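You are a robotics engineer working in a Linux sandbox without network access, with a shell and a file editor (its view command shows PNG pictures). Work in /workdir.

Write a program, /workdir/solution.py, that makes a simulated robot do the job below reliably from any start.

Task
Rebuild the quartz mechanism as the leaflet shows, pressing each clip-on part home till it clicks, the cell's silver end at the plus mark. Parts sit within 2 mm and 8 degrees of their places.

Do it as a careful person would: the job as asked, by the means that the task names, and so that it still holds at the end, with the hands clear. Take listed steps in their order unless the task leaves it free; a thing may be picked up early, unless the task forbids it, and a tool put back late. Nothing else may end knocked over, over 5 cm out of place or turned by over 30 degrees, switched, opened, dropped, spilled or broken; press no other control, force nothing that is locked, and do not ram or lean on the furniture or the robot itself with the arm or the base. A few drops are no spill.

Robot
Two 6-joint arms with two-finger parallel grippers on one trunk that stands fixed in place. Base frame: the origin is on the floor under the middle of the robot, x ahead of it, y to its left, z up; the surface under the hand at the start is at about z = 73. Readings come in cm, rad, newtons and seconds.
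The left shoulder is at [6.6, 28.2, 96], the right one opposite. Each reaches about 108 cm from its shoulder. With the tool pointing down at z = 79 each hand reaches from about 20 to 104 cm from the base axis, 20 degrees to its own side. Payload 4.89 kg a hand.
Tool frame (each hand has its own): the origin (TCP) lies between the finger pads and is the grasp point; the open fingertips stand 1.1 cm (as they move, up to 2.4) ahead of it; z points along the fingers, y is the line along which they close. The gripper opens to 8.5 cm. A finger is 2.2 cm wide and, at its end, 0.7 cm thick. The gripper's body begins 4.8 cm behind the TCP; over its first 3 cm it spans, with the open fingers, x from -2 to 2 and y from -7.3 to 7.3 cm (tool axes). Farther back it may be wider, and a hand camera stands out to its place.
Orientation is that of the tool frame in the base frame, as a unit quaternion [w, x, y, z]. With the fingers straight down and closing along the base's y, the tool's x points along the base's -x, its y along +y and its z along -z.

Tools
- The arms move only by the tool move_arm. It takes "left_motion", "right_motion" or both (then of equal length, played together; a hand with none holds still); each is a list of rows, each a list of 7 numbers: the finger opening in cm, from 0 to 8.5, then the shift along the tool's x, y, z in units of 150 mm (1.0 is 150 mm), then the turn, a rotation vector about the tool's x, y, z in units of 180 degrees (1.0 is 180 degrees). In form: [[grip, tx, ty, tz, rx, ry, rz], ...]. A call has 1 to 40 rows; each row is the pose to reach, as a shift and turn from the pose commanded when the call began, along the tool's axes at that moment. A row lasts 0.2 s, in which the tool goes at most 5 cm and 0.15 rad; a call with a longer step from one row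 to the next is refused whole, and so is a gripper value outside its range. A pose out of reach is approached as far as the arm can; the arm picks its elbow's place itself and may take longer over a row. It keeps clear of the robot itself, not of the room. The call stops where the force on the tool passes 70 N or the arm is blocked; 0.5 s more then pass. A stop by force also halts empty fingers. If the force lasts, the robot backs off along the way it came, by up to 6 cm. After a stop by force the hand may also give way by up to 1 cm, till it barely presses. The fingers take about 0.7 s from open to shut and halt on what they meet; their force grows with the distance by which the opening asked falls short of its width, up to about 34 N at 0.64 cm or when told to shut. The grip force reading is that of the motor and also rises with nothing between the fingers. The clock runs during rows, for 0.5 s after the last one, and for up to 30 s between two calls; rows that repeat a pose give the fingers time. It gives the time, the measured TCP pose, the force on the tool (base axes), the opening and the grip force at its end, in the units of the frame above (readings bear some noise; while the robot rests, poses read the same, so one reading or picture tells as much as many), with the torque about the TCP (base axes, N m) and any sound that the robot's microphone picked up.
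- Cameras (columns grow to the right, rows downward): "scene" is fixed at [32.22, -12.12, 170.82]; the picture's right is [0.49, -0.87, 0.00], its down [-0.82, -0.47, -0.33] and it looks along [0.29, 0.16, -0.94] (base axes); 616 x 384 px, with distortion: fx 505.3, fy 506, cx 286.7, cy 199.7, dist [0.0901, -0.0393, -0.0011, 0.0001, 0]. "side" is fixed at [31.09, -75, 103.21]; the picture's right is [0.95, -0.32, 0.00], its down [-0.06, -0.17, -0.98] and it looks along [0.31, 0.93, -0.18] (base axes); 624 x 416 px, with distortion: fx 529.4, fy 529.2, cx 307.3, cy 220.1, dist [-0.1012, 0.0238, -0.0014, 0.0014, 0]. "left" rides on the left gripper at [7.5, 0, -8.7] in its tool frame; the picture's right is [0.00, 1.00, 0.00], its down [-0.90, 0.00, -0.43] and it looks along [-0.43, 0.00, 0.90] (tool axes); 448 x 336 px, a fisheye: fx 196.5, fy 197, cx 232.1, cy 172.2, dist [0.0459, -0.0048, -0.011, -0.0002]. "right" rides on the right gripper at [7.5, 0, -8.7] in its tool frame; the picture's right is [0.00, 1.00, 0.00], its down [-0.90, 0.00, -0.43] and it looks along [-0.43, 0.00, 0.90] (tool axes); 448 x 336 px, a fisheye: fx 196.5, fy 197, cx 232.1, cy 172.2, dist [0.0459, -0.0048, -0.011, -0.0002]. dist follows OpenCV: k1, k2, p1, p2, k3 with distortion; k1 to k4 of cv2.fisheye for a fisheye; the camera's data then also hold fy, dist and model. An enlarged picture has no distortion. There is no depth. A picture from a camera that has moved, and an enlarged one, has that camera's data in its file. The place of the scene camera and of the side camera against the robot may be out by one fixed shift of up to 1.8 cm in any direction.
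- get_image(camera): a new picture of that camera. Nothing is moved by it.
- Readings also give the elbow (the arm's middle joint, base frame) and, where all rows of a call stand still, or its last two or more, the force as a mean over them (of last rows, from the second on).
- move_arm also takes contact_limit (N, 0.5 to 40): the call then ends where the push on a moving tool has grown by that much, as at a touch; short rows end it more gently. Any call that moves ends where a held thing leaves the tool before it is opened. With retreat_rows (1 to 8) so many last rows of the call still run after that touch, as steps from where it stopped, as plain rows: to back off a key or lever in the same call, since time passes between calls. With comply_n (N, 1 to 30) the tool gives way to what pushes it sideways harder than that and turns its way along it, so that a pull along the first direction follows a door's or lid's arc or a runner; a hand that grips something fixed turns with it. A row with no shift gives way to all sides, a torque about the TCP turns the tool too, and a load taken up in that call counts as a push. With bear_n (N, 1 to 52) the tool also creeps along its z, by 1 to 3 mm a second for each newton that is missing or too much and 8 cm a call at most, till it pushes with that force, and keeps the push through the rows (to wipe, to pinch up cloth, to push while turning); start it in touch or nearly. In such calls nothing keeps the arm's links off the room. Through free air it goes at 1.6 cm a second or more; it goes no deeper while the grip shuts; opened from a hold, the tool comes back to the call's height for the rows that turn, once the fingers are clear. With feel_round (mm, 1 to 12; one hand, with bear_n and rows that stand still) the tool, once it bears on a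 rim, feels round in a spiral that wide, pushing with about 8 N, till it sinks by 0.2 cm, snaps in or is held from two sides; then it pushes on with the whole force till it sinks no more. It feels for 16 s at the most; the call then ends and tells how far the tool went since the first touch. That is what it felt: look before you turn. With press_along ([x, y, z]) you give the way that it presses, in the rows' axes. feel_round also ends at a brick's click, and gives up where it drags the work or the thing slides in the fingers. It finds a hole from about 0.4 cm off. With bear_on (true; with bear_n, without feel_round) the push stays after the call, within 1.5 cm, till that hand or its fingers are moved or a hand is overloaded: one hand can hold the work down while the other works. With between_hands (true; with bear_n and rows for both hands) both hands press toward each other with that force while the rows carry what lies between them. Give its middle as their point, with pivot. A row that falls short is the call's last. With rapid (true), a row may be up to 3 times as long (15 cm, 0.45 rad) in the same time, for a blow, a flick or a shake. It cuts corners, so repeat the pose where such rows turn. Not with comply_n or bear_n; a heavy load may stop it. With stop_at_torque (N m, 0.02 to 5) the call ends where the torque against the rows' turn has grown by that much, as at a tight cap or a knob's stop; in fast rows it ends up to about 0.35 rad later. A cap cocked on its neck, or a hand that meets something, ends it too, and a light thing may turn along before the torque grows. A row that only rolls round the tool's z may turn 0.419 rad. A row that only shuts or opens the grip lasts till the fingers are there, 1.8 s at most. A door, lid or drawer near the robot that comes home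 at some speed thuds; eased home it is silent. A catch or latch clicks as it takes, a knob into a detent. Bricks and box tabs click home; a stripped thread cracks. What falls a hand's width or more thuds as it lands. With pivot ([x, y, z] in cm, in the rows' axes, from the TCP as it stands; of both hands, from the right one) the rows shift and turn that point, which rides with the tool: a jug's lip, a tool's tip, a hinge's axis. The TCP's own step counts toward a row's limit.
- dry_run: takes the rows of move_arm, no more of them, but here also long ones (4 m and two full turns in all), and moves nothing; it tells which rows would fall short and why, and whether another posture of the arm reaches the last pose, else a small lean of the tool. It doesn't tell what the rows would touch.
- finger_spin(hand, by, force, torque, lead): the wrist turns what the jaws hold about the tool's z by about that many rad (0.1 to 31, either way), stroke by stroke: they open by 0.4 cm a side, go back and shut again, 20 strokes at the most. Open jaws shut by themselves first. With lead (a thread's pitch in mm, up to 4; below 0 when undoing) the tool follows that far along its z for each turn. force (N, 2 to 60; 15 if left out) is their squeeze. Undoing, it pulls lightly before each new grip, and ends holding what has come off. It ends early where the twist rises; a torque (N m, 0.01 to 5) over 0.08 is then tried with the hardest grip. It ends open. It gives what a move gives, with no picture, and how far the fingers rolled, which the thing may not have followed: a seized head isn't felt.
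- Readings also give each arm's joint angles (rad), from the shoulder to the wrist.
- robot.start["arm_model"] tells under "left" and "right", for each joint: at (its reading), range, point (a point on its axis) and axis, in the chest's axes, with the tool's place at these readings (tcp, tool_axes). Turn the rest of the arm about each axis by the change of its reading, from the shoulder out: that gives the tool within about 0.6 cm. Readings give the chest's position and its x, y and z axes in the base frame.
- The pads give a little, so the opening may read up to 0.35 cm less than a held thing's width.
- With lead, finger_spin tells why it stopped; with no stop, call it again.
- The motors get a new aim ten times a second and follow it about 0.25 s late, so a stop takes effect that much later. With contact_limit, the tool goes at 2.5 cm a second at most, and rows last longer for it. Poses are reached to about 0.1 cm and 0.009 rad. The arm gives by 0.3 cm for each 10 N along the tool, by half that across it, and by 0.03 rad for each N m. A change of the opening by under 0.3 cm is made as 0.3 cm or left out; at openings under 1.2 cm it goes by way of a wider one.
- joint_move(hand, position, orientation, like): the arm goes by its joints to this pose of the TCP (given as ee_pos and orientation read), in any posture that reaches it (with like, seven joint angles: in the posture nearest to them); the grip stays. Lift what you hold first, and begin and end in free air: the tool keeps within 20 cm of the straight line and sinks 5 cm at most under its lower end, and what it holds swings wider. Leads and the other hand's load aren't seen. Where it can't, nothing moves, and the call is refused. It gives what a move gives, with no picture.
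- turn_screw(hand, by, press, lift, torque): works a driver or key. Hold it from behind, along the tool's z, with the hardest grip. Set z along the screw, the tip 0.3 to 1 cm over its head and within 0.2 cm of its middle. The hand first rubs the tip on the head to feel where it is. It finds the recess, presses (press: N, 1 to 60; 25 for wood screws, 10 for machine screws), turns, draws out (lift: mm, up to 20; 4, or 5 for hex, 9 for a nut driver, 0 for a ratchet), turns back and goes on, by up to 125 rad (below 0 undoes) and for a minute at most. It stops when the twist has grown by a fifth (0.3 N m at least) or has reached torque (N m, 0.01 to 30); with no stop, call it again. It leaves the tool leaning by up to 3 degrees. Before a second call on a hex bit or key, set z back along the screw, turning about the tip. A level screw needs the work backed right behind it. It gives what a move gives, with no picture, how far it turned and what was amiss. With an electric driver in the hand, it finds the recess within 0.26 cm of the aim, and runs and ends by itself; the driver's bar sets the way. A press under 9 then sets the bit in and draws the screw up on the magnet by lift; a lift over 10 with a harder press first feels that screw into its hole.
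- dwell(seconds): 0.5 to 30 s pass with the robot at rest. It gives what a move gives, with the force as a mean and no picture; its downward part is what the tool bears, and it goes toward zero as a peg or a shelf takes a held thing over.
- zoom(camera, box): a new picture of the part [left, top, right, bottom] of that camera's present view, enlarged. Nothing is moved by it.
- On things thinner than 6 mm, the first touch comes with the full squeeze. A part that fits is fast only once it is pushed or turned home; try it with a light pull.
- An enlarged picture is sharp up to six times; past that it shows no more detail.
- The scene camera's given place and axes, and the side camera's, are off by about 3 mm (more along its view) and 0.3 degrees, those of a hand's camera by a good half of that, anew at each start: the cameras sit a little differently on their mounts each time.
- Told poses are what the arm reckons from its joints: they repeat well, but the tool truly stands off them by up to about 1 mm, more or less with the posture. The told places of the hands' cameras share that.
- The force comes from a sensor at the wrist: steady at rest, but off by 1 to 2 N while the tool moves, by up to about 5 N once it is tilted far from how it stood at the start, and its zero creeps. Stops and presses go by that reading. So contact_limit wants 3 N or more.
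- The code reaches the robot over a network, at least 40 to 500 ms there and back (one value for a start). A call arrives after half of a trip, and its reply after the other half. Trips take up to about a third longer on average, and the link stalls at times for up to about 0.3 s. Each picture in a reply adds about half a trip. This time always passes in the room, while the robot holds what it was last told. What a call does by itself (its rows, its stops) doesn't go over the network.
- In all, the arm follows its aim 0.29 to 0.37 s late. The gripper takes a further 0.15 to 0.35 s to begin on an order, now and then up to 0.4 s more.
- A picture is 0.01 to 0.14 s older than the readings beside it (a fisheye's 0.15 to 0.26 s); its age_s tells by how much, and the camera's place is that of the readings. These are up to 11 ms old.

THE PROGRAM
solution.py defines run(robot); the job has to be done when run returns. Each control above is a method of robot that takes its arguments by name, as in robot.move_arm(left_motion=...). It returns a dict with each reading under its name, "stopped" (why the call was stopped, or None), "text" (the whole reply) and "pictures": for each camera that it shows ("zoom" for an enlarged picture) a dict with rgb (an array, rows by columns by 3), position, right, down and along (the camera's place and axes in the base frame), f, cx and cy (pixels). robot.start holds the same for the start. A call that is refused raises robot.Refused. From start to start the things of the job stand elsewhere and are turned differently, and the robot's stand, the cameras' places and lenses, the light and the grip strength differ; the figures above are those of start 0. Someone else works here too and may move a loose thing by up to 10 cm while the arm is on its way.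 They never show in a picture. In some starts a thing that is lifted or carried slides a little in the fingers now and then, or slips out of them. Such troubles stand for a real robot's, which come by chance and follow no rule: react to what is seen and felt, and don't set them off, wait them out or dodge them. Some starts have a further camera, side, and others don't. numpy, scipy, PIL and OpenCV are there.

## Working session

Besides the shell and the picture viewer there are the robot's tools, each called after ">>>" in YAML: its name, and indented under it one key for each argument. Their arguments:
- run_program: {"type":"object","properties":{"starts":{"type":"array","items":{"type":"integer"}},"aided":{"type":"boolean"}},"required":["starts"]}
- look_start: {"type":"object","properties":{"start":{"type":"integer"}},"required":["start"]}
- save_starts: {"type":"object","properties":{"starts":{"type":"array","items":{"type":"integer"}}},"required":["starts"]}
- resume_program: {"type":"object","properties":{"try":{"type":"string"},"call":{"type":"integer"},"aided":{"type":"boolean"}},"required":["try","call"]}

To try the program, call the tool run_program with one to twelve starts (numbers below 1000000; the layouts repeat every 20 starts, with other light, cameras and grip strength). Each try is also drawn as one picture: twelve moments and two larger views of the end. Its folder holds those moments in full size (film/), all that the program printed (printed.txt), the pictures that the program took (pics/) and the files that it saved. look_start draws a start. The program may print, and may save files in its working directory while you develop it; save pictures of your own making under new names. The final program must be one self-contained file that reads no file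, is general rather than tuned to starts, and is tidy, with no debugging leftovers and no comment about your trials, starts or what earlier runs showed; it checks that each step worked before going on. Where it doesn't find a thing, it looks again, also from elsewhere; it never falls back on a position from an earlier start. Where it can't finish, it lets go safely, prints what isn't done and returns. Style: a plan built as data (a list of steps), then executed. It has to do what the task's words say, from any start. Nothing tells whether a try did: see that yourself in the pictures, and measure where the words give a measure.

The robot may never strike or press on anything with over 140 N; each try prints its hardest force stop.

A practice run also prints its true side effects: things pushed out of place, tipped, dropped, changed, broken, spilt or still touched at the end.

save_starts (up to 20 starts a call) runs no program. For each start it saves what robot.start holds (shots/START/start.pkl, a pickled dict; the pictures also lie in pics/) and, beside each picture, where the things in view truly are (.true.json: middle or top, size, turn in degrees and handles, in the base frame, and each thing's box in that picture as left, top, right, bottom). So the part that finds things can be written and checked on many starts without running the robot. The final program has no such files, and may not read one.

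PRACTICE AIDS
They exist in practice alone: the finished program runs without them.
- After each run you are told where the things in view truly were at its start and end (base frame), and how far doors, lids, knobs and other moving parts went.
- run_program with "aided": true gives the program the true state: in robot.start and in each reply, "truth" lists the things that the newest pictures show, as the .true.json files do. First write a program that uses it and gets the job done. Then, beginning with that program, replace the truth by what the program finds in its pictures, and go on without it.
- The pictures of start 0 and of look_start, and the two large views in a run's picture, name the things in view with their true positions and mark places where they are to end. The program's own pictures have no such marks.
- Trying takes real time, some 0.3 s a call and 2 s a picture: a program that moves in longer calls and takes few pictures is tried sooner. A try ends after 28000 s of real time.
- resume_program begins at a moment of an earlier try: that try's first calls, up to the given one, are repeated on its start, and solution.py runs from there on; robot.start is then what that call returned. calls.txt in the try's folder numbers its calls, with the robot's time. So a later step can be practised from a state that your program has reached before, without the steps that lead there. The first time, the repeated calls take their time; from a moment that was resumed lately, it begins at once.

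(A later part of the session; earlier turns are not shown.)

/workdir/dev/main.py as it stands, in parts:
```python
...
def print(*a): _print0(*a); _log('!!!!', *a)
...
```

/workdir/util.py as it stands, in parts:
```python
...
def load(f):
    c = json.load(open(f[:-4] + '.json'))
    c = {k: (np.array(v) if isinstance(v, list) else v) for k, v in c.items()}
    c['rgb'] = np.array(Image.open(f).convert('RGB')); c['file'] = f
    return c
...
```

```bash
cd /workdir; cat src/h_grasping.py; cat dev/main.py; cat dev/e5.py dev/f1.py
```

```text
# ---------------------------------------------------------------- grasps for a part that lies anyhow

Pinch = namedtuple("Pinch", "frame width patch")
# pose: the hand's. held: the part's pose in it. way: where the hand comes from. usual: the part can
# be fitted from this grip. grounded: the pads slide on what it lies on. erects: they stand it up.
Grasp = namedtuple("Grasp", "merit pose held width opening way usual grounded erects", defaults=(True, False, False))

Laying = namedtuple("Laying", "cost pose propped")

# The parts that are propped up to be gripped anew, and what in them points up then: slot plates lean
# on the edge of their board, flat plates lie on their blocks.
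LEANING = np.array([(0, 0.22, 0.975), (0, -0.22, 0.975)])
PROPPED = {"circuit card": LEANING, "silver contact": LEANING[:, (1, 0, 2)], "gold contact": LEANING[:, (1, 0, 2)],
           "bridge plate": [UP], "hanger plate": [UP]}
CORNER_PITCH, CORNER_FORCE = 0.35, 9.0  # a thin plate is pinched by the corners of the pads, pressed on the table
LEANS = np.array([twist(turn=(0, pitch, 0)) @ twist(turn=(roll, 0, 0))
                  for pitch in np.radians(range(-66, 43, 6)) for roll in np.radians(range(-42, 43, 6))])


def pinch(axis, *spans, T=np.eye(4)):
    """A block of a part, to be pinched across one of its axes; the patch is where the pads can touch it."""
    middle, k = np.mean(spans, axis=1), "xyz".index(axis)
    patch = lattice(*spans[:k], (middle[k],) * 2, *spans[k + 1:], step=0.06)
    turn = {"x": (0, 0, np.pi / 2), "y": (0, 0, 0), "z": (np.pi / 2, 0, 0)}[axis]
    return Pinch(T @ twist(middle, turn), np.ptp(spans[k]), carry(T, patch))


def across(r, z0, z1):
    return pinch("y", (0, 0), (-r, r), (z0, z1))


def gear_pinches(name):
    r, hub = radius_of(name), SHAPES[name][1]
    return [across(0.28, hub.z0, hub.z1), across(r, 0, 0.135), pinch("z", (-r, r), (-0.2, 0.2), (0, 0.135))]


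CONTACT_PINCHES = [pinch("x", (-0.064, 0.064), (-0.6, 0.6), (0.18, 1.8)),
                   pinch("y", (-0.064, 0.064), (-0.6, 0.6), (0.4, 1.55)),
                   pinch("z", (-0.02, 0.02), (-0.5, 0.5), (0, 1.8))]

# The first pinch of each part is that of its usual grip.
PINCHES = {
    **{name: gear_pinches(name) for name in PARTS if "gear" in name},
    "stator plate": [pinch("x", (-0.48, 0.48), (0, 1.9), (0, 0.145)), pinch("x", (-0.48, 1.94), (-1.9, -0.2), (0, 0.145)),
                     pinch("y", (0.5, 1.9), (-1.906, -0.148), (0, 0.145)), pinch("z", (-0.45, 0.45), (-1.9, 1.9), (0, 0.145))],
    "rotor": [across(0.28, 0.5, 1.85), across(0.453, 0, 0.184), pinch("z", (-0.15, 0.15), (-0.15, 0.15), (0, 1.85))],
    "copper coil": [pinch("x", (-0.5, 0.5), (-1.1, 1.1), (0.5, 1.0)), pinch("y", (-0.45, 0.45), (-1.917, 1.917), (0, 0.148)),
                    pinch("z", (-0.3, 0.3), (-1.1, 1.1), (0, 1.248))],
    "circuit card": [pinch("y", (0.8, 1.9), (-0.083, 0.083), (0.2, 1.9)), pinch("y", (-1.9, 0), (-0.083, 0.083), (0.2, 1.9)),
                     pinch("x", (-1.9, 1.9), (-0.083, 0.083), (0.4, 1.65)), pinch("z", (-1.8, 1.8), (-0.02, 0.02), (0, 1.9))],
    "bridge plate": [pinch("x", (-3.2, 4.4), (-1.6, -0.8), (0, 0.266)), pinch("y", (-0.6, 0.2), (-1.0, 2.35), (0, 0.266)),
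                     pinch("y", (-0.7, 0.5), (-0.68, 0.68), (0, 0.266), T=pose(3.1, -1.3, 0, -0.68))],
    "silver contact": CONTACT_PINCHES,
    "gold contact": CONTACT_PINCHES,
    "smoky cover": [pinch("y", (-4.5, 4.5), (-2.94, 2.94), (0.9, 2.05))],
    "hanger plate": [pinch("x", (-1.5, 1.5), (-0.4, 1.4), (0, 0.135)), pinch("y", (-0.7, 0.7), (-0.5, 2.5), (0, 0.135)),
                     pinch("z", (-1.5, 1.5), (-0.5, 2.0), (0, 0.135))],
    "setting wheel": [across(0.75, 0, 1.03), pinch("z", (-0.3, 0.3), (-0.3, 0.3), (0, 1.13))],
    "red cell": [pinch("y", (-2.2, 2.2), (-0.72, 0.72), (0.72, 0.72))],
}


def spins(name):
    """The turns that leave a part as it is."""
    if name == "red cell":
        return [about((0, 0, 0.72), (turn, 0, 0)) for turn in np.radians(range(0, 360, 10))]
    step = 15 if PARTS[name].teeth is not None else 180 if name == "copper coil" else 360
    return [pose(yaw=turn) for turn in np.radians(range(0, 360, step))]


def usual_grips(name):
    """Places for the fingertips, in the part's frame, from which it can be fitted."""
    part = PARTS[name]
    if part.teeth is not None:
        return [part.grip, pose(z=max(SHAPES[name][-1].z1 - 0.6 - part.grip[2, 3], 0)) @ part.grip]
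    return [part.grip, part.grip @ pose(yaw=np.pi)] if name in ("red cell", "smoky cover") else [part.grip]


def lowest_tips(points, fingertips, width, opening):
    """How far along their axis the fingertips stand when the hand first comes near one of the points."""
    x, y, z = carry(inv(fingertips), points).T
    y = np.abs(y)
    return max(np.max(z[(x > back - 0.06) & (x < front + 0.06) & (y > near + 0.04) & (y < far + 0.08)], initial=-9) - low
               for back, front, near, far, low, _ in hand_blocks(width, opening)) - tip_depth(width)


def usual_ways(name):
    """Ways to come at a part so that it can be fitted: (fingertips in its frame, pinch)."""
    leans = {"stator plate": (0, 10)}.get(name, (0, 10, -10))
    return [(grip @ twist(turn=(0, lean, 0)), PINCHES[name][0])
            for grip, lean in product(usual_grips(name), np.radians(leans))]


def other_ways(name):
    ways = []
    for block, side, lean in product(PINCHES[name], (0, np.pi), np.radians(range(0, 360, 12))):
        T = block.frame @ pose(yaw=side) @ twist(turn=(0, lean, 0))
        x = carry(inv(T), block.patch)[:, 0]
        ways += [(T @ pose(aside), block) for aside in np.arange(x.min() - 0.8, x.max() + 0.9, 0.32)]
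    return ways


def grasps(name, T, others, hand, usual):
    """The grasps for a part at this pose among the points of other things."""
    points = np.vstack([surface(ALL_ROUND[name], T, 0.12), others])
    for spin, (grip, block) in product(spins(name), usual_ways(name) if usual else other_ways(name)):
        fingertips = T @ spin @ grip
        if fingertips[2, 2] < 0.66 or fingertips[2, 0] < -0.6 or not hand.reaches(hand_at(fingertips, 0)):
            continue
        x, _, z = carry(inv(grip), block.patch).T
        x, z = x[np.abs(x) < PAD_HALF - 0.03], z[np.abs(x) < PAD_HALF - 0.03]
        for opening in (min(block.width + more, 8.5) for more in (0.9, 0.5)) if len(x) else ():
            lowest = lowest_tips(points, fingertips, block.width, opening)
            wanted = [0] if usual else z.max() - np.array([0.45, 0.8, 1.3])
            for level in set(np.maximum(wanted, lowest + 0.08)):
                grounded = level < lowest + 0.1 and z.max() - level < 0.3
                level = lowest if grounded else level
                bite, gripped = z.max() - level, np.column_stack([x, z])[z > level]
                if bite > (0.04 if abs(fingertips[2, 0]) > CORNER_PITCH else 0.42 if name in SLOTS else 0.22):
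                    merit = (2 * min(bite, 0.6) + 0.5 * min(norm(np.ptp(gripped, axis=0)), 1) + fingertips[2, 2]
                             + 0.6 * (opening - block.width) + 0.5 * min(level - lowest, 0.3))
                    grip_at = hand_at(grip @ pose(z=level), block.width)
                    yield Grasp(merit, T @ spin @ grip_at, inv(grip_at), block.width, opening, fingertips[:3, 2],
                                usual, grounded)


def erecting_grasps(name, T, others, hand):
    """A slot plate that leans steeply stands up on its foot between the pads."""
    part, standing = PARTS[name], plumbed(T, T[:3, 2], T[:3, 3])
    fingertips = standing @ pose(z=-part.grip[2, 3]) @ part.grip
    top = carry(inv(fingertips) @ T, (0, 0, 1.85))
    if name in SLOTS and T[2, 2] > 0.7 and abs(top[0] - carry(inv(fingertips), T[:3, 3])[0]) < 0.25:
        for opening in 2 * abs(top[1]) + np.array([1.0, 0.6]):
            level = max(lowest_tips(others, fingertips, part.width, opening) + 0.1, 0.5)
            P = hand_at(fingertips @ pose(z=level), part.width)
            if top[2] - level > 0.25 and hand.reaches(P):
                yield Grasp(3 + opening - level, P, inv(P) @ standing, part.width, opening, UP, erects=True)


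def laying(name, held, width):
    """The lean and height over its rest at which a hand leaves a part best."""
    corners = np.vstack([list(product((back, front), (-far, far), (low, high)))
                         for back, front, _, far, low, high in hand_blocks(width, width + 1.2)])
    ups = LEANS[:, 2, :3]
    hand_low = (corners @ ups.T).min(axis=0) - 0.1
    part_low = (cloud_of(name, held) @ ups.T).min(axis=0)
    stances = [(up, 4, 0.0, True) for up in PROPPED.get(name, [])]
    stances += [(unit(up * (1, 1, 0)), 0.3, 0.7, False) for up in PROPPED[name]] if name in SLOTS else [(UP, 1, 0.5, False)]
    found = []
    for up, weight, extra, propped in stances:
        tilt = np.arccos((ups @ held[:3, :3] @ up).clip(-1, 1))
        costs = extra + weight * tilt + (0.5 + propped) * (part_low - hand_low).clip(0) + 0.15 * (1 - ups[:, 2])
        best = costs.argmin()
        found.append(Laying(costs[best], pose(z=-min(hand_low[best], part_low[best])) @ LEANS[best], propped))
    return min(found, key=lambda way: way.cost)


def choose_grasp(name, T, others, hand, failed):
    """A grasp from which a part can be fitted, or else the one from which it can best be laid upright."""
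    def merit(grasp):
        again = sum(norm(untwist(inv(old.pose) @ grasp.pose)) < 0.4 for old in failed)
        return grasp.merit - 0.7 * again - (0 if grasp.usual else 2 * laying(name, grasp.held, grasp.width).cost)

    usual = [*grasps(name, T, others, hand, True), *erecting_grasps(name, T, others, hand)]
    return max(usual or grasps(name, T, others, hand, False), key=merit, default=None)


def choose_drag(name, T, others, hand):
    """How shut fingers can draw a part into the open: the hand's pose on it and the shift, or None."""
    own = surface(ALL_ROUND[name], T, 0.12)
    middle, found = own.mean(axis=0), []
    top = max(own[np.argsort(norm((own - middle)[:, :2], axis=1))[:40]], key=lambda point: point[2])
    others = others[others[:, 2] > cloud_of(name, T)[:, 2].min() + 0.15]
    walls = KDTree(np.vstack([others[:, :2], (0, 0)]))
    touches = [hand_at(tips(*top, heading, pitch) @ pose(PAD_HALF * (pitch < 0)), 0)
               for heading in range(0, 360, 20) for pitch in (0, -30)]
    for angle, far in product(np.radians(range(0, 360, 15)), (1.2, 2.4, 3.6)):
        shifts = np.outer(np.arange(0, far + 0.1, 0.6), (np.cos(angle), np.sin(angle), 0))
        gaps = [walls.query((own + shift)[::3, :2])[0] for shift in shifts]
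        if min(gap.min() for gap in gaps[1:]) > min(gaps[0].min(), 0.15) - 0.02:
            found.append((min(gaps[-1].min(), 1.5) + np.minimum(gaps[-1], 2.5).mean() - 0.05 * far, shifts))
    for _, shifts in sorted(found, key=lambda pair: -pair[0]):
        room, touch = max(((min(clearance(others, twist(shift) @ P, 0, 0) for shift in shifts), P)
                           for P in touches if hand.reaches(P)), key=lambda pair: pair[0], default=(0, None))
        if room > 0.05:
            return touch, shifts[-1]

# ======== development wrapper
import resource as _res, time as _time, pickle as _pickle, sys as _sys, traceback as _tb
from PIL import Image as _Image
_LOG, _OUT = [], open('log.txt', 'w', buffering=1)
_print0, _T0 = print, _time.time()
def _log(*a): _print0(*a, file=_OUT)
def print(*a): _print0(*a); _log('!!!!', *a)
class Traced:
    def __init__(s, robot):
        s._r = robot; s.start = robot.start; s.Refused = robot.Refused; s.n = 0; s.t = 0; s.truth = None
    def __getattr__(s, name):
        f = getattr(s._r, name)
        def call(**kw):
            rep = s.last = f(**kw); s.n += 1; s.truth = rep.get('truth'); s.truth = s.truth.get('things') if isinstance(s.truth, dict) else s.truth
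            if name == 'move_arm':
                side = 'left' if 'left_motion' in kw else 'right'; s.t = rep['clock']
                rows = kw.get(side + '_motion'); opt = ' '.join(f'{k[:3]}{v}' for k, v in kw.items() if 'motion' not in k)
                extra = [l[:l.find(';')] if l.startswith('stopped') else l for l in rep['text'].splitlines() if not l.startswith(('left', 'right', 'clock', 'chest')) and l.strip()]
                _log(f" c{s.n} t{rep['clock']:.0f} {side[0]} n{len(rows)} g{rows[-1][0]:.2f} {opt} -> {rep[side+'_ee_pos']} gap {rep[side+'_finger_gap']} F {rep.get(side+'_mean force', rep[side+'_contact_force'])}", ' | '.join(extra)[:260])
            elif 'heard' in rep['text'].lower(): _log(' c%d' % s.n, name, 'HEARD', rep['text'][-200:])
            return rep
        return call
_fit0, _count = fit, [0]
def _overlay(v, items, shades=(), scale=2):
    im = cv2.resize((255 * (v.rgb / 255.) ** 0.7).astype(np.uint8), None, fx=scale, fy=scale, interpolation=cv2.INTER_CUBIC)
    for k, (shape, T) in enumerate(items):
        E = v.outline(shape, T, shades, 3)
        if not len(E): continue
        uv = np.round((v.trace(E, T)[0] + .5) * scale - .5).astype(int); im[uv[:, 1], uv[:, 0]] = im[uv[:, 1], uv[:, 0] + 1] = (0, 255, 0)
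    return im[::-1, ::-1]
def _name(shape):
    return 'housing' if shape is HOUSING else next((k for k, v in SHAPES.items() if v is shape), 'other')
_FITS = []
def fit(shape, T, views, play, shades=(), **kw):
    out = _fit0(shape, T, views, play, shades, **kw); _count[0] += 1
    F = kw.get('frame', T); d = untwist(inv(F) @ out.pose @ inv(T) @ F); dp = F[:3, :3].T @ (out.pose[:3, 3] - T[:3, 3])
    if re.search(r'likeness|locate', _sys._getframe(1).f_code.co_qualname): return out
    _log(f"   fit{_count[0]} {_name(shape)} {_sys._getframe(1).f_code.co_qualname.split('.')[1]} pic{[getattr(v,'n','?') for v in views]} sup {out.support:.2f} at {out.pose[:3,3].round(3)} yaw {np.degrees(yaw_of(out.pose)):.1f} d {dp.round(2)} r {np.degrees(d[3:]).round(1)}")
    _FITS.append((_count[0], shape if _name(shape) == 'other' else _name(shape), out.pose, [v.n for v in views], [(_name(s), P) for s, P in shades if _name(s) != 'other']))
    return out
_look0 = Hand.look
def _look(self, *a, **k):
    v = _look0(self, *a, **k); v.n = self.robot.n
    _LOG.append(dict(n=v.n, side=self.side, at=self.at, gap=self.gap, camera=v.camera, f=v.f, c=v.centre, row=v.finger_row))
    return v
Hand.look = _look
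_find0 = TablePlan.find
def _find(self, mark, count=1):
    fs = _find0(self, mark, count); f = fs[0]; _log('   find', next((k for k, v in MARKS.items() if v is mark), 'board'), round(f.support, 2), f.pose[:3, 3].round(1), round(np.degrees(yaw_of(f.pose)))); return fs
_lik0 = Scene.likeliest
def _lik(self, name, plan):
    f = _lik0(self, name, plan); _log('   LIKELIEST', name, round(f.support, 2), None if f.pose is None else f.pose[:3, 3].round(1)); return f
Scene.likeliest = _lik
_hc0 = hole_contrast
def hole_contrast(v, T):
    c = _hc0(v, T); _log('   HOLE', round(c, 2)); return c
TablePlan.find = _find
_held0 = Scene.measure_held
def _held(self, name, hand, held, view):
    f = _held0(self, name, hand, held, view); out = f.pose; _log('   HELD', name, out[:3, 3].round(3), 'change', (out - held)[:3, 3].round(3), 'tilt', np.degrees(np.arcsin(out[:2, 2])).round(1), 'sup', round(f.support, 2), 'pic', view.n)
    for t in hand.robot.truth or []:
        if t['name'] == name: _log('   TRUE', t['centre'], t['tilt'], 'inhand', carry(inv(hand.at), t['centre']).round(2), 'seen', carry(out, (0, 0, t['size'][2] / 2)).round(2))
    return f
Scene.measure_held = _held
_seated0 = Workshop.seated_hand
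def _seated(self, name, housing):
    out = _seated0(self, name, housing); _log('   HOME', out[:3, 3].round(3)); return out
Workshop.seated_hand = _seated
_locate0 = locate
def locate(name, views, around, changes, hints):
    t0 = _time.process_time(); f = _locate0(name, views, around, changes, hints); T = f.pose; c = carry(T, ball_of(name)[0])
    t = next((t for t in _ROBOT[0].truth or [] if t['name'] == name), None)
    _log('   LOCATE', name, 'pics', [v.n for v in views], 'around', around.round(1), 'sup', round(f.support, 2), 'share', round(float(changes.share(cloud_of(name, T))), 2), 'at', c.round(2), 'tilt', round(np.degrees(np.arccos(T[2, 2].clip(-1, 1)))), 'TRUE', t and (t['centre'], t['tilt']), f'{_time.process_time() - t0:.0f}s')
    _FITS.append((-views[0].n, name, T, [v.n for v in views], [])); _save()
    return f
_places0 = Changes.places
def _places(self, size, near):
    out = _places0(self, size, near); _log('   PLACES pic', self.view.n, [list(map(float, p[:2].round(1))) for p in out], 'near', near.round(1)); cv2.imwrite(f'chg{self.view.n}.png', np.uint8(255 * self.image)); return out
Changes.places = _places
_choose0 = choose_grasp
def choose_grasp(name, T, others, hand, failed):
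    t0 = _time.process_time(); g = _choose0(name, T, others, hand, failed)
    _log('   GRASP', name, g and f'merit {g.merit:.2f} w {g.width:.2f} op {g.opening:.2f} usual {g.usual} grounded {g.grounded} erects {g.erects} at {g.pose[:3, 3].round(2)} head {np.degrees(yaw_of(g.pose)):.0f} pitch {np.degrees(np.arcsin(-g.pose[2, 0])):.0f} roll {np.degrees(np.arcsin(g.pose[2, 1])):.0f} lay {laying(name, g.held, g.width).cost:.2f}', f'{_time.process_time() - t0:.0f}s')
    return g
_lay0 = Workshop.lay_down
def _lay(self, name):
    cost, L, propped = laying(name, self.held, self.grasp.width); P = L @ self.held
    _log(f'   LAY {name} cost {cost:.2f} {"PROP" * propped} pitch {np.degrees(np.arcsin(-L[2, 0])):.0f} roll {np.degrees(np.arcsin(L[2, 1])):.0f} tilt {np.degrees(np.arccos(P[2, 2].clip(-1, 1))):.0f} drop {cloud_of(name, P)[:, 2].min():.2f}'); _lay0(self, name)
    _log('   LAY at', self.astray.round(2), 'head', round(np.degrees(yaw_of(self.hand.at))))
Workshop.lay_down = _lay
_drag0 = choose_drag
def choose_drag(name, T, others, hand):
    d = _drag0(name, T, others, hand); _log('   GRASP drag', name, d and (d[0][:3, 3].round(1), round(np.degrees(yaw_of(d[0]))), round(np.degrees(np.arcsin(-d[0][2, 0]))), d[1].round(1))); return d
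_ROBOT = []
def _state(shop):
    return dict(n=shop.hands[0].robot.n, scene=shop.scene.__dict__, hands=[{k: v for k, v in h.__dict__.items() if k != 'robot'} for h in shop.hands], hand=shop.hands.index(shop.hand) if shop.hand else None,
                rest={k: tuple(v) if isinstance(v, Grasp) else [tuple(g) for g in v] if k == 'failed' else v for k, v in shop.__dict__.items() if k not in ('hands', 'scene', 'hand', 'backing', 'before')},
                before=shop.before and (shop.hands.index(shop.before[0]), shop.before[1], {k: v for k, v in shop.before[2].__dict__.items() if k not in ('shades', 'maps')}))
def _save():
    _pickle.dump(_LOG, open('views.pkl', 'wb'))
    _pickle.dump([(i, s if isinstance(s, str) else 'other', P, n, sh) for i, s, P, n, sh in _FITS], open('fits.pkl', 'wb'))
def _wrap(action):
    f = getattr(Workshop, action)
    def g(self, subject=None):
        if _sys._getframe(1).f_code.co_name == 'attempt':
            r = self.hands[0].robot; _log(f'== {action} {subject} c{r.n} t{r.t:.0f}', f'rss {_res.getrusage(0).ru_maxrss >> 10} real {_time.time() - _T0:.0f}' if action == 'take' else '')
            if action == 'take': _pickle.dump(_state(self), open(f'ck{r.n}.pkl', 'wb')); _save()
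        return f(self, subject)
    setattr(Workshop, action, g)
for _a in {s.action for s in make_plan()} | {'recover', 'put_back'}: _wrap(_a)
np.set_printoptions(suppress=True)
_run0, _init0, _plan0 = run, Workshop.__init__, make_plan
def run(robot):
    global make_plan
    robot = Traced(robot); _ROBOT.append(robot)
    if RESUME:
        st = _pickle.load(open(RESUME, 'rb')); robot.n = st['n']
        def init(self, robot):
            self.hands = [Hand.__new__(Hand) for _ in range(2)]; self.scene = Scene(); self.scene.__dict__.update(st['scene']); self.__dict__.update(st['rest']); self.backing = None
            for h, d in zip(self.hands, st['hands']): h.__dict__.update(d); h.robot = robot
            self.hand = None if st['hand'] is None else self.hands[st['hand']]
            self.grasp = self.grasp and Grasp(*self.grasp); self.failed = [Grasp(*g) for g in self.failed]; self.before = None
            if st['before']:
                v = View.__new__(View); v.__dict__.update(st['before'][2], shades=[], maps={}); self.before = self.hands[st['before'][0]], st['before'][1], v
        Workshop.__init__ = init
        make_plan = lambda: [s for s in _plan0()[3:] if s.subject not in st['scene']['placed']]
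    try: _run0(robot)
    except Exception: _log(_tb.format_exc()); raise
    finally: _save(); _print0('sim time', robot.t, 'cpu', round(_time.process_time()))
RESUME = None
# every chosen part is let fall once on its way; a part that is given up is skipped
import random as _random
_rnd, _todo = _random.Random(), []
_travel0 = Workshop.travel
def _travel(self, h, goal, **o):
    step = _sys._getframe(1).f_code.co_name; name = _sys._getframe(1).f_locals.get('name')
    if step in ('examine', 'line_up') and name in _todo and (step == 'line_up' or _rnd.random() < .6):
        _todo.remove(name); width = self.grasp.width
        h.go(above(h.aim, TRAVEL)); rows = h.line(h.aim, above(goal, TRAVEL), 2.0); k = max(int(_rnd.uniform(.15, 1) * len(rows)) - 2, 0); rows = rows[:k + 5]; rows += rows[-1:] * 3
        steps = [untwist(UPRIGHT @ inv(h.aim) @ T @ UPRIGHT) for T in rows]
        rep = h.robot.move_arm(**{h.side + '_motion': [[float(v) for v in (0 if i < k else min(width + .6, 8.5), *s[:3] / 15, *s[3:] / np.pi)] for i, s in enumerate(steps)]})
        h.read(rep); h.aim = h.at if rep['stopped'] else rows[-1]; h.grip = min(width + .6, 8.5)
        raise Trouble('DROPPED')
    return _travel0(self, h, goal, **o)
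Workshop.travel = _travel
def _run0(robot):
    _rnd.seed(int(abs(sum(robot.start['pictures']['scene']['position'])) * 1000) + SEED); _todo.extend(DROPS or _rnd.sample(list(PARTS), COUNT))
    shop, plan, failures, index = Workshop(robot), make_plan(), Counter(), 0
    plan = [s for s in plan if not ONLY or s.subject in ONLY or s.subject not in PARTS]
    def attempt(action, subject):
        try: getattr(shop, action)(subject); return True
        except (Trouble, robot.Refused) as trouble: _log('!!!!', f"{action} ({subject}): {trouble}"); return False
        except Exception: _log('!!!! CRASH', _tb.format_exc()); failures[subject] += 2; return False
    while index < len(plan):
        action, subject = plan[index]
        if subject == LAST and action == 'take': break
        if attempt(action, subject): index += 1; continue
        failures[subject] += 1; attempt('recover', subject); subjects = [s.subject for s in plan]
        if failures[subject] >= 6 + (DROPS or []).count(subject) - 1:
            attempt('put_back', subject); print('GAVE UP', subject); shop.astray = shop.held = None; shop.scene.board_of.pop(subject, None)
            index = len(plan) - subjects[::-1].index(subject)
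        else: index = subjects.index(subject)
    attempt('clear_hands', None)
SEED, COUNT, LAST, DROPS, ONLY = 0, 16, None, None, None
DROPS = ['circuit card', 'bridge plate', 'silver contact', 'gold contact', 'hanger plate']; ONLY = DROPS + ['smoky cover']
```

```bash
cd /workdir; cat rl.py; cat dev/e6.py; ls runs | tail -40; grep -h -A0 -E "LAY|LOCATE|GRASP" runs/042_start*/log.txt | cut -c1-230 | head -120
```

```text
"""rl.py RUN: the recovery lines of logs"""
import sys,glob,re
for d in sorted(glob.glob(f'/workdir/runs/{sys.argv[1]}*'),key=lambda d:int(d.split('start')[1])):
    print(d.split('/')[-1]); n=0
    for l in open(d+'/log.txt'):
        m=re.match(r' c(\d+)',l); n=m[1] if m else n
        if re.match(r'!!!!|\s+(LOCATE|GRASP|LAY|PLACES)|\w*Error|  File',l) and (len(sys.argv)<3 or any(a in l for a in sys.argv[2:])):
            print(f' c{n}',re.sub(r'\s+',' ',l.strip().replace('!!!! ','!').replace('usual True','U').replace('usual False','').replace('grounded True','G').replace('grounded False','').replace('erects True','E').replace('erects False',''))[:175])
# flat plates on bare wood: sweep of pinch variants (aided)
SIZES = {'gold contact': (1.2, 1.8, .128), 'circuit card': (3.8, 1.9, .166), 'hanger plate': (3.0, 3.0, .135)}
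def spot_plate(h, name, p):
    """middle of the plate, x along its length (pinch across y)"""
    h.go(pose(*p[:2], TABLE + 8.5, np.pi), grip=8.5, rest=3)
    v = h.look((*p[:2], TABLE), 4); t = next(t for t in h.robot.truth if t['name'] == name); c = np.array(t['centre'])
    w, l, th = SIZES[name]
    shape = [box(-l / 2, l / 2, -w / 2, w / 2, 0, th)] if name != 'hanger plate' else [Turned(SHAPES[name][0], pose(yaw=-np.pi / 2) @ pose(0, -1.0))]
    s = search(shape, [pose(*c[:2], TABLE, a) for a in np.radians(range(0, 360, 5))], v, 0.25)[0]
    f = _fit0(shape, s.pose, [v], [.1, .1, .05, 0, 0, .1])
    return pose(*f.pose[:2, 3], TABLE, yaw_of(f.pose)), t, f.support
def run(robot):
    robot = Traced(robot); _ROBOT.append(robot); shop = Workshop(robot); shop.check_cameras(None); shop.survey(); shop.locate_housing(None)
    shop.choose_hand = lambda name: shop.switch_to(shop.hands[0])
    sc = shop.scene; extra = np.zeros((0, 3))
    for name, lean in PLATES:
        shop.held = shop.astray = None; shop.take(name); h = shop.hand; h.go(above(h.aim, TRAVEL))
        obs = np.vstack([sc.obstacles(name), extra, sc.leaflet()])
        spot = max([p for p in product(range(46, 72), range(-16, 45 if h.sign > 0 else 12)) if sc.on_bench((*p, TABLE))], key=lambda p: min(norm(obs[:, :2] - p, axis=1).min(), 12) - 0.01 * norm(np.array(p) - h.at[:2, 3]))
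        G = pose(*spot, TABLE + .9, yaw_of(h.at @ shop.held)) @ twist(turn=lean) @ inv(shop.held)
        shop.travel(h, pose(*spot, TRAVEL, yaw_of(h.aim))); h.go(pose(z=3) @ G); h.settle(G); h.fingers(h.gap + 1.2); shop.held = None; h.go(h.aim @ pose(z=4), step=1)
        c = np.array([*spot, TABLE])
        for pitch, push, under, more, turn in VARIANTS[name]:
            try:
                P, t, sup = spot_plate(h, name, c); c = P[:3, 3]
                width = SIZES[name][0 if not turn else 1]
                P = P @ pose(-0.55 * (name == 'hanger plate' and not turn), 0, 0, np.pi / 2 * turn)
                Gs = [P @ hand_at(tips(0, 0, 0, k, pitch) @ pose(1.1 * (pitch < 0)), width + .2) for k in (0, 180)]
                G = min(Gs, key=lambda G: abs(h.twist_of(G)) + 9 * (not h.reaches(G)) + 3 * (np.hypot(*h.posture(G @ pose(z=7))[1]) < 25))
                h.go(above(G, TABLE + 7), grip=width + more); h.settle(pose(z=1.0) @ G)
                h.lower(pose(z=-0.6) @ G, 3.0); z0 = h.at[2, 3] - G[2, 3]
                if push: h.bear(push)
                else: h.send([pose(z=.04) @ h.aim] * 3)
                F, z1 = h.force[2], h.at[2, 3] - G[2, 3]
                h.fingers(0 if under is None else width - under); g1, F1, z2 = h.gap, h.force[2], h.at[2, 3] - G[2, 3]; gf = robot.last[h.side + '_gripper_force']
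                h.send([pose(z=k * .25) @ h.aim for k in range(1, 11)]); g2 = h.gap
                h.look(c, 5); u = next((t for t in robot.truth if t['name'] == name), None); ok = u is None or u['centre'][2] > TABLE + 0.9
                _log('EXP', name[:6], f"p{pitch} F{push} u{under} m{more} t{turn} | tilt {t['tilt']} sup {sup:.2f} z {z0:.2f} {z1:.2f} {z2:.2f} F {F:.0f} {F1:.0f} gap {g1:.2f} {g2:.2f} gf {gf} ->", u and (u['centre'][2], u['tilt']), 'OK' if ok else '')
                if ok: h.lower(pose(z=0.05) @ G); h.fingers(h.gap + .8)
                h.go(h.aim @ pose(z=3), grip=max(h.grip, 1))
            except (Trouble, StopIteration, robot.Refused) as e:
                _log('EXP ERR', name, repr(e)); h.send([pose(z=k) @ h.aim for k in range(1, 5)])
        extra = np.vstack([extra, c]); h.go(pose(*c[:2], TRAVEL, np.pi))
    _save()
PLATES = [('gold contact', (0, .55, 0)), ('circuit card', (-.55, 0, 0)), ('hanger plate', (0, 0, 0))]
_V = [(-30, 25, None, .6, 0), (-45, 25, None, .6, 0), (-30, 42, None, .6, 0), (-30, 9, .05, .6, 0), (-45, 3, .05, .6, 0), (-30, 25, .1, .6, 0),
      (0, 40, None, .6, 0), (-55, 12, None, .6, 0), (-12, 25, .1, .6, 0), (-40, 0, None, .6, 0), (-40, 9, 0, .4, 0), (0, 9, .03, .5, 0)]
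VARIANTS = {n: _V for n in SIZES}
037_start16
037_start2
037_start4
037_start6
037_start7
037_start8
038_start35
038_start43
038_start45
038_start53
038_start55
039_start0
039_start1
039_start2
039_start4
039_start6
041_start0
041_start4
042_start0
042_start2
042_start4
042_start6
043_start60
043_start61
043_start62
043_start63
043_start64
043_start65
043_start66
043_start67
043_start68
043_start69
043_start73
043_start75
044_start0
044_start4
044_start6
045_start5
045_start6
045_start7
   LOCATE circuit card pics [45, 47, 49] around [58.9 -7.9 74.2] sup 0.88 share 1.0 at [59.11 -7.93 74.11] tilt 77 TRUE ([59.0, -8.0, 74.1], 76) 22s
   GRASP circuit card merit 2.41 w 3.80 op 4.70 usual False grounded False erects False at [58.09 -8.54 76.57] head 31 pitch -41 roll -0 lay 0.15 0s
--
   LAY circuit card cost 0.15 PROP pitch 24 roll 0 tilt 12 drop 0.00
--
   LAY at [ 54.37 -19.26  73.96] head -179
--
   LOCATE circuit card pics [66, 68, 70] around [ 54.4 -19.3  74. ] sup 0.69 share 0.99 at [ 54.49 -19.25  73.83] tilt 143 TRUE ([54.3, -19.3, 73.8], 27) 22s
   GRASP circuit card merit 2.67 w 3.80 op 4.70 usual False grounded False erects False at [ 53.1  -19.38  75.44] head -176 pitch -1 roll -0 lay 0.77 0s
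--
   LAY circuit card cost 0.78  pitch -54 roll 0 tilt 90 drop 0.03
--
   LAY at [69.02 19.01 73.21] head -90
--
   LOCATE circuit card pics [86, 88, 90] around [69.  19.  73.2] sup 0.95 share 1.0 at [68.94 18.97 73.13] tilt 76 TRUE ([68.9, 18.9, 73.1], 76) 21s
   GRASP circuit card merit 2.50 w 3.80 op 4.70 usual False grounded False erects False at [68.94 20.08 75.59] head -91 pitch -40 roll 0 lay 0.15 0s
--
   LAY circuit card cost 0.15 PROP pitch 24 roll 0 tilt 12 drop -0.00
--
   LAY at [ 54.38 -19.3   73.97] head -179
--
   LOCATE circuit card pics [106, 108, 110] around [ 54.4 -19.3  74. ] sup 0.55 share 0.97 at [ 54.44 -19.28  73.87] tilt 143 TRUE ([54.3, -19.3, 73.8], 27) 20s
   GRASP circuit card merit 3.11 w 3.80 op 4.70 usual False grounded False erects False at [ 53.61 -19.33  75.6 ] head 2 pitch 13 roll 0 lay 0.95 0s
--
   LAY circuit card cost 0.93  pitch 42 roll 0 tilt 114 drop 0.14
--
   LAY at [69.02 19.02 73.54] head 90
--
   LOCATE circuit card pics [127, 129, 131] around [69.  19.  73.5] sup 0.97 share 1.0 at [68.99 18.73 73.13] tilt 76 TRUE ([68.9, 18.7, 73.1], 76) 18s
   GRASP circuit card merit 2.60 w 3.80 op 4.70 usual False grounded False erects False at [69.01 19.4  75.68] head -94 pitch -28 roll 0 lay 0.22 0s
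--
   LAY circuit card cost 0.24 PROP pitch 36 roll 0 tilt 12 drop 0.05
--
   LAY at [ 54.39 -19.29  73.97] head -179
--
   LOCATE circuit card pics [148, 150, 152] around [ 54.4 -19.3  74. ] sup 0.66 share 1.0 at [ 54.39 -19.25  73.78] tilt 32 TRUE ([54.3, -19.3, 73.8], 27) 20s
   GRASP circuit card merit 4.90 w 0.17 op 2.98 usual True grounded False erects True at [ 53.76 -17.12  76.56] head -89 pitch -0 roll -0 lay 0.14 0s
--
   LOCATE bridge plate pics [196, 198, 200] around [62.3 -0.6 74.2] sup 0.84 share 1.0 at [62.19 -1.31 73.38] tilt 9 TRUE ([62.1, -1.3, 73.4], 9) 16s
   GRASP bridge plate merit 1.89 w 3.35 op 4.25 usual False grounded True erects False at [63.24 -1.59 75.91] head 45 pitch -30 roll 7 lay 0.02 0s
--
   LAY bridge plate cost 0.09 PROP pitch -24 roll 0 tilt 0 drop 0.05
--
   LAY at [67.85 -8.91 75.1 ] head 91
--
   LOCATE bridge plate pics [220, 222, 224] around [67.8 -8.9 75.1] sup 0.86 share 0.0 at [67.8  -8.99 75.03] tilt 0 TRUE ([67.7, -9.0, 75.0], 0) 17s
   GRASP bridge plate merit 3.33 w 7.60 op 8.50 usual True grounded False erects False at [66.34 -8.96 75.94] head 179 pitch 10 roll 0 lay 0.67 0s
--
   LOCATE silver contact pics [265, 267, 269] around [66.5 -4.5 74.2] sup 0.48 share 0.99 at [66.67 -4.21 73.84] tilt 154 TRUE ([66.7, -4.2, 73.9], 157) 28s
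   GRASP silver contact merit 3.28 w 1.20 op 2.10 usual False grounded False erects False at [66.76 -3.84 76.21] head 90 pitch -14 roll 3 lay 0.89 0s
--
   LOCATE silver contact pics [279, 281, 283] around [66.5 -4.6 74.2] sup 0.49 share 1.0 at [66.68 -4.23 73.81] tilt 154 TRUE ([66.7, -4.2, 73.9], 157) 27s
   GRASP silver contact merit 3.17 w 1.20 op 2.10 usual False grounded False erects False at [66.69 -2.99 75.78] head -88 pitch -11 roll -2 lay 0.87 0s
--
   LOCATE silver contact pics [293, 295, 297] around [66.5 -4.4 74.2] sup 0.52 share 0.97 at [66.69 -4.33 73.75] tilt 154 TRUE ([66.7, -4.2, 73.9], 157) 25s
   GRASP silver contact merit 3.27 w 1.20 op 2.10 usual False grounded False erects False at [66.75 -3.83 76.22] head -89 pitch 14 roll -2 lay 0.93 0s
--
   LOCATE silver contact pics [307, 309, 311] around [66.5 -4.5 74.2] sup 0.53 share 1.0 at [66.7  -4.32 73.7 ] tilt 157 TRUE ([66.7, -4.2, 73.9], 157) 29s
   GRASP silver contact merit 3.26 w 1.20 op 2.10 usual False grounded False erects False at [66.64 -3.69 75.73] head 91 pitch -11 roll 0 lay 1.00 0s
--
   LOCATE silver contact pics [321, 323, 325] around [66.4 -4.5 74.2] sup 0.48 share 0.98 at [66.7  -4.34 73.71] tilt 155 TRUE ([66.7, -4.2, 73.9], 157) 32s
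   GRASP silver contact merit 3.26 w 1.20 op 2.10 usual False grounded False erects False at [66.67 -3.71 75.78] head -89 pitch 13 roll -1 lay 0.99 0s
--
   LOCATE gold contact pics [347, 349, 351] around [67.4 -1.4 74.2] sup 0.58 share 1.0 at [67.81 -1.18 73.1 ] tilt 90 TRUE ([67.8, -1.2, 73.1], 85) 31s
   GRASP gold contact merit 1.45 w 1.20 op 2.10 usual False grounded True erects False at [67.68  0.31 75.62] head -85 pitch -42 roll 0 lay 0.16 0s
--
   LAY gold contact cost 0.16 PROP pitch 36 roll 0 tilt 12 drop 0.00
--
   LAY at [ 54.08 -18.33  73.98] head -179
--
   LOCATE gold contact pics [370, 372, 374] around [ 54.1 -18.3  74. ] sup 0.72 share 0.99 at [ 53.42 -18.27  73.05] tilt 84 TRUE ([53.4, -18.3, 73.1], 85) 27s
   GRASP gold contact merit 2.02 w 1.20 op 2.10 usual False grounded True erects False at [ 53.66 -18.27  75.73] head -179 pitch -24 roll -0 lay 0.76 0s
--
   LAY gold contact cost 0.79  pitch -18 roll 0 tilt 78 drop 0.03
--
   LAY at [51.03 -7.78 73.17] head 180
--
   LOCATE gold contact pics [392, 394, 396] around [51.  -7.8 73.2] sup 0.7 share 1.0 at [51.05 -7.78 73.03] tilt 84 TRUE ([51.1, -7.8, 73.1], 85) 27s
   GRASP gold contact merit 1.97 w 1.20 op 2.10 usual False grounded True erects False at [52.19 -7.79 75.68] head -0 pitch 36 roll -0 lay 0.16 0s
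--
   LAY gold contact cost 0.16 PROP pitch -36 roll 0 tilt 12 drop 0.00
--
   LAY at [ 54.2  -18.33  73.87] head 1
--
   LOCATE gold contact pics [415, 417, 419] around [ 54.2 -18.3  73.9] sup 0.85 share 0.98 at [ 54.32 -18.35  73.79] tilt 17 TRUE ([54.3, -18.4, 73.9], 17) 27s
   GRASP gold contact merit 3.99 w 0.13 op 2.08 usual True grounded False erects True at [ 54.   -18.66  76.56] head 91 pitch -0 roll 0 lay 0.14 0s
--
   LOCATE hanger plate pics [495, 497, 499] around [68.1  0.1 74.2] sup 0.84 share 0.84 at [68.66  0.61 73.52] tilt 1 TRUE ([68.7, 0.6, 73.6], 0) 15s
   GRASP hanger plate merit 2.49 w 3.00 op 3.90 usual False grounded True erects False at [68.73  0.52 75.92] head 99 pitch -12 roll 1 lay 0.32 0s
--
   LAY hanger plate cost 0.54 PROP pitch -12 roll 0 tilt 0 drop 0.36
--
   LAY at [ 68.04 -21.85  75.26] head 91
--
   LOCATE hanger plate pics [516, 518, 520] around [ 68.  -21.9  75.3] sup 0.9 share 0.01 at [ 68.05 -21.86  74.93] tilt 0 TRUE ([68.1, -21.9, 75.0], 0) 15s
   GRASP hanger plate merit 3.29 w 3.00 op 3.90 usual True grounded False erects False at [ 67.43 -21.87  76.68] head -179 pitch 10 roll -0 lay 0.85 0s
--
   LOCATE circuit card pics [46, 48, 50] around [45.2  2.7 74.2] sup 0.87 share 1.0 at [45.37  2.86 73.16] tilt 90 TRUE ([45.5, 2.9, 73.2], 90) 22s
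   GRASP circuit card merit 1.36 w 3.80 op 4.30 usual False grounded True erects False at [45.88  3.75 75.59] head 59 pitch 30 roll 0 lay 0.20 0s
--
   LOCATE circuit card pics [65, 67, 69] around [46.1  1.3 74.2] sup 0.86 share 0.99 at [46.31  1.49 73.08] tilt 90 TRUE ([46.4, 1.5, 73.2], 90) 23s
   GRASP circuit card merit 1.71 w 1.90 op 2.80 usual False grounded True erects False at [45.08  2.62 75.71] head 137 pitch 24 roll -0 lay 0.74 0s
--
   LOCATE circuit card pics [84, 86, 88] around [46.   0.8 74.2] sup 0.85 share 0.99 at [46.31  0.96 73.07] tilt 90 TRUE ([46.4, 1.0, 73.2], 90) 21s
   GRASP circuit card merit 1.69 w 1.90 op 2.80 usual False grounded True erects False at [44.89  1.54 75.72] head -23 pitch 24 roll -0 lay 0.75 0s
--
   LOCATE circuit card pics [103, 105, 107] around [46.   0.2 74.2] sup 0.84 share 0.99 at [46.16  0.38 73.15] tilt 90 TRUE ([46.2, 0.4, 73.2], 90) 21s
   GRASP circuit card merit 1.70 w 1.90 op 2.80 usual False grounded True erects False at [44.58  1.19 75.71] head -28 pitch -24 roll -0 lay 0.74 0s
--
   LOCATE circuit card pics [122, 124, 126] around [46.1 -0.1 74.2] sup 0.86 share 1.0 at [46.44  0.13 73.07] tilt 90 TRUE ([46.5, 0.1, 73.2], 90) 19s
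   GRASP circuit card merit 1.69 w 1.90 op 2.80 usual False grounded True erects False at [44.95  0.47 75.72] head -14 pitch 24 roll -0 lay 0.75 0s
--
   LOCATE bridge plate pics [156, 158, 160] around [46.2 10.6 74.2] sup 0.89 share 1.0 at [46.69 11.37 73.35] tilt 6 TRUE ([46.8, 11.4, 73.4], 5) 15s
   GRASP bridge plate merit 2.40 w 7.60 op 8.50 usual False grounded True erects False at [46.41 10.66 75.06] head 80 pitch -9 roll -5 lay 0.11 0s
--
   LOCATE bridge plate pics [173, 175, 177] around [44.1 11.8 74.2] sup 0.93 share 1.0 at [44.88 12.03 73.08] tilt 0 TRUE ([45.0, 12.1, 73.1], 0) 17s
   GRASP bridge plate merit 2.04 w 1.36 op 2.26 usual False grounded True erects False at [46.92  9.87 75.79] head 122 pitch -24 roll -0 lay 0.05 0s
--
   LAY bridge plate cost 0.28 PROP pitch -24 roll 0 tilt 0 drop 0.18
--
```

```bash
cd /workdir; python3 rl.py 042 | cut -c1-150 | grep -E "start|PROP|LOCATE (circ|gold|silv)|!| E " | sed 's/pics \[[0-9, ]*\] around \[[^]]*\]//' | tail -75; python3 - <<'E'
import json,glob
for s in (0,4,7):
    f=glob.glob(f'shots/{s}/**/*scene*.true.json',recursive=True)
    d=json.load(open(f[0])); d=d['things'] if isinstance(d,dict) else d
    print(s,[(t['name'],t['size']) for t in d if 'board' in t['name'] or 'tray' in t['name'] or t['name'] not in ('',)][:40])
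    break
E
```

```text
 c272 LOCATE silver contact  sup 0.9 share 1.0 at [39.97 2.15 72.98] tilt 90 TRUE ([40.0, 2.2, 73.1], 90) 2
 c281 !take (silver contact): the fingers missed the silver contact
 c290 LOCATE silver contact  sup 0.78 share 1.0 at [40.41 2.02 72.94] tilt 90 TRUE ([40.4, 2.1, 73.1], 90) 
 c299 !take (silver contact): the fingers missed the silver contact
 c308 LOCATE silver contact  sup 0.82 share 1.0 at [40.44 1.76 72.98] tilt 90 TRUE ([40.5, 1.8, 73.1], 90) 
 c319 !take (silver contact): the fingers missed the silver contact
 c328 LOCATE silver contact  sup 0.92 share 1.0 at [40.89 1.66 72.99] tilt 90 TRUE ([40.9, 1.7, 73.1], 90) 2
 c337 !take (silver contact): the fingers missed the silver contact
 c347 LOCATE silver contact  sup 0.89 share 1.0 at [40.65 1.08 72.97] tilt 90 TRUE ([40.7, 1.1, 73.1], 90) 
 c358 !take (silver contact): the fingers missed the silver contact
 c360 !GAVE UP silver contact
 c371 !examine (gold contact): DROPPED
 c379 LOCATE gold contact  sup 0.79 share 1.0 at [52.62 -6.76 73.96] tilt 90 TRUE ([52.7, -6.8, 74.1], 90)
 c389 !take (gold contact): the fingers missed the gold contact
 c399 LOCATE gold contact  sup 0.76 share 1.0 at [52.68 -7.34 73.97] tilt 90 TRUE ([52.7, -7.3, 74.1], 90)
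 c409 !take (gold contact): the fingers missed the gold contact
 c419 LOCATE gold contact  sup 0.82 share 1.0 at [52.98 -8.01 74. ] tilt 90 TRUE ([53.0, -8.0, 74.1], 90) 2
 c430 !take (gold contact): the fingers missed the gold contact
 c440 LOCATE gold contact  sup 0.81 share 1.0 at [53.26 -7.94 73.93] tilt 90 TRUE ([53.3, -7.9, 74.1], 90) 
 c449 !take (gold contact): the fingers missed the gold contact
 c458 LOCATE gold contact  sup 0.72 share 1.0 at [53.28 -8.51 73.97] tilt 90 TRUE ([53.3, -8.5, 74.1], 90)
 c467 !take (gold contact): the fingers missed the gold contact
 c469 !GAVE UP gold contact
 c514 !examine (hanger plate): DROPPED
 c533 !take (hanger plate): the fingers missed the hanger plate
 c552 !take (hanger plate): the fingers missed the hanger plate
 c571 !take (hanger plate): the fingers missed the hanger plate
 c591 LAY hanger plate cost 0.30 PROP pitch 24 roll 0 tilt 0 drop 0.19
042_start6
 c40 !examine (circuit card): DROPPED
 c48 LOCATE circuit card  sup 1.03 share 1.0 at [52.67 4.75 73.04] tilt 77 TRUE ([52.7, 4.7, 73.1], 76) 21s
 c56 LAY circuit card cost 0.16 PROP pitch 36 roll 0 tilt 12 drop -0.00
 c69 LOCATE circuit card  sup 0.85 share 1.0 at [ 51.24 -20.84 73.69] tilt 27 TRUE ([51.3, -20.8, 73.8], 27
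 c69 GRASP circuit card merit 4.61 w 0.17 op 2.70 U E at [ 50.55 -18.71 76.56] head -87 pitch 0 roll -0 lay 0.14 0s
 c108 !examine (bridge plate): DROPPED
 c152 !examine (silver contact): DROPPED
 c160 LOCATE silver contact  sup 0.69 share 0.97 at [73.96 -0.92 72.96] tilt 85 TRUE ([74.0, -0.9, 73.1], 
 c175 LOCATE silver contact  sup 0.63 share 0.97 at [73.75 -1.35 72.93] tilt 84 TRUE ([73.7, -1.3, 73.1], 
 c187 LAY silver contact cost 0.16 PROP pitch 36 roll 0 tilt 12 drop 0.00
 c200 LOCATE silver contact  sup 0.56 share 0.92 at [ 51.21 -20.84 73.75] tilt 25 TRUE ([51.3, -20.8, 73
 c200 GRASP silver contact merit 4.48 w 0.13 op 2.59 U E at [ 50.86 -21.16 76.56] head 94 pitch 0 roll 0 lay 0.14 0s
 c248 !press_home (silver contact): the silver contact did not click
 c257 LOCATE silver contact  sup 0.81 share 0.85 at [67.43 10.45 75.15] tilt 52 TRUE ([67.4, 10.4, 75.2], 
 c265 LAY silver contact cost 0.16 PROP pitch 36 roll 0 tilt 12 drop -0.00
 c278 LOCATE silver contact  sup 0.63 share 1.0 at [ 50.45 -21.91 73.03] tilt 86 TRUE ([50.5, -21.9, 73.
 c287 !take (silver contact): the fingers missed the silver contact
 c296 LOCATE silver contact  sup 0.77 share 0.99 at [ 50.19 -21.7 72.98] tilt 84 TRUE ([50.2, -21.7, 73.
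 c306 LAY silver contact cost 0.20 PROP pitch 24 roll 0 tilt 12 drop 0.03
 c318 LOCATE silver contact  sup 0.68 share 0.89 at [ 51.26 -19.81 73.69] tilt 24 TRUE ([51.2, -19.8, 73
 c318 GRASP silver contact merit 4.40 w 0.13 op 2.49 U E at [ 50.8 -19.54 76.56] head -87 pitch -0 roll -0 lay 0.14 0s
 c357 !line_up (gold contact): DROPPED
 c365 LOCATE gold contact  sup 0.85 share 0.44 at [68.01 0.78 73.44] tilt 84 TRUE ([68.0, 0.8, 73.6], 85) 29
 c377 !take (gold contact): stopped in row 8 (right hand): the held thing left the tool; the commanded pose is now the measured one
 c386 LOCATE gold contact  sup 0.75 share 0.97 at [61.93 -3.81 73. ] tilt 84 TRUE ([61.9, -3.8, 73.1], 85)
 c410 LOCATE gold contact  sup 0.68 share 0.93 at [49.49 3.65 72.96] tilt 84 TRUE ([49.5, 3.6, 73.1], 85) 3
 c421 LAY gold contact cost 0.18 PROP pitch -36 roll 0 tilt 12 drop 0.01
 c434 LOCATE gold contact  sup 0.79 share 0.99 at [ 54.21 -26.16 73.74] tilt 22 TRUE ([54.2, -26.2, 73.8
 c434 GRASP gold contact merit 4.29 w 0.13 op 2.38 U E at [ 54.5 -26.52 76.56] head -177 pitch -0 roll 0 lay 0.14 0s
 c445 !take (gold contact): the gold contact is not in the fingers
 c454 LOCATE gold contact  sup 0.63 share 0.85 at [ 54.26 -26.97 72.99] tilt 84 TRUE ([54.3, -27.0, 73.1
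 c478 LOCATE gold contact  sup 0.61 share 0.91 at [49.45 3.55 72.94] tilt 84 TRUE ([49.4, 3.5, 73.1], 85) 2
 c488 LAY gold contact cost 0.15 PROP pitch 24 roll 0 tilt 12 drop -0.00
 c500 LOCATE gold contact  sup 0.76 share 0.99 at [ 50.44 -20.84 72.97] tilt 86 TRUE ([50.4, -20.9, 73.1
 c509 !take (gold contact): the fingers missed the gold contact
 c518 LOCATE gold contact  sup 0.86 share 1.0 at [ 49.94 -22.14 73. ] tilt 84 TRUE ([49.9, -22.1, 73.1],
 c528 LAY gold contact cost 0.74 PROP pitch -48 roll 0 tilt 12 drop 0.37
 c541 LOCATE gold contact  sup 0.81 share 1.0 at [ 54.34 -26.16 73.78] tilt 12 TRUE ([54.3, -26.2, 73.9]
 c541 GRASP gold contact merit 3.65 w 0.13 op 1.75 U E at [ 54.58 -26.42 76.56] head 174 pitch -0 roll 0 lay 0.14 0s
 c613 !examine (hanger plate): DROPPED
 c631 !take (hanger plate): the fingers missed the hanger plate
 c650 !take (hanger plate): the fingers missed the hanger plate
 c670 !take (hanger plate): the fingers missed the hanger plate
 c689 !take (hanger plate): the fingers missed the hanger plate
 c708 !take (hanger plate): the fingers missed the hanger plate
 c710 !GAVE UP hanger plate
0 [('stator plate', [2.4, 3.8, 0.2]), ('copper coil', [1.0, 3.8, 1.2]), ('rotor', [0.9, 0.9, 1.9]), ('white gear', [2.3, 2.3, 1.6]), ('yellow gear', [2.7, 2.7, 1.4]), ('blue gear', [2.5, 2.5, 1.1]), ('red gear', [2.9, 2.9, 0.9]), ('green gear', [1.5, 1.5, 0.9]), ('circuit card', [3.8, 0.5, 1.9]), ('bridge plate', [7.6, 4.7, 0.3]), ('gold contact', [0.2, 1.2, 1.8]), ('silver contact', [0.2, 1.2, 1.8]), ('smoky cover', [10.1, 5.9, 2.2]), ('setting wheel', [1.5, 1.5, 1.2]), ('hanger plate', [3.0, 3.0, 0.2]), ('red cell', [5.0, 1.4, 1.4])]
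```

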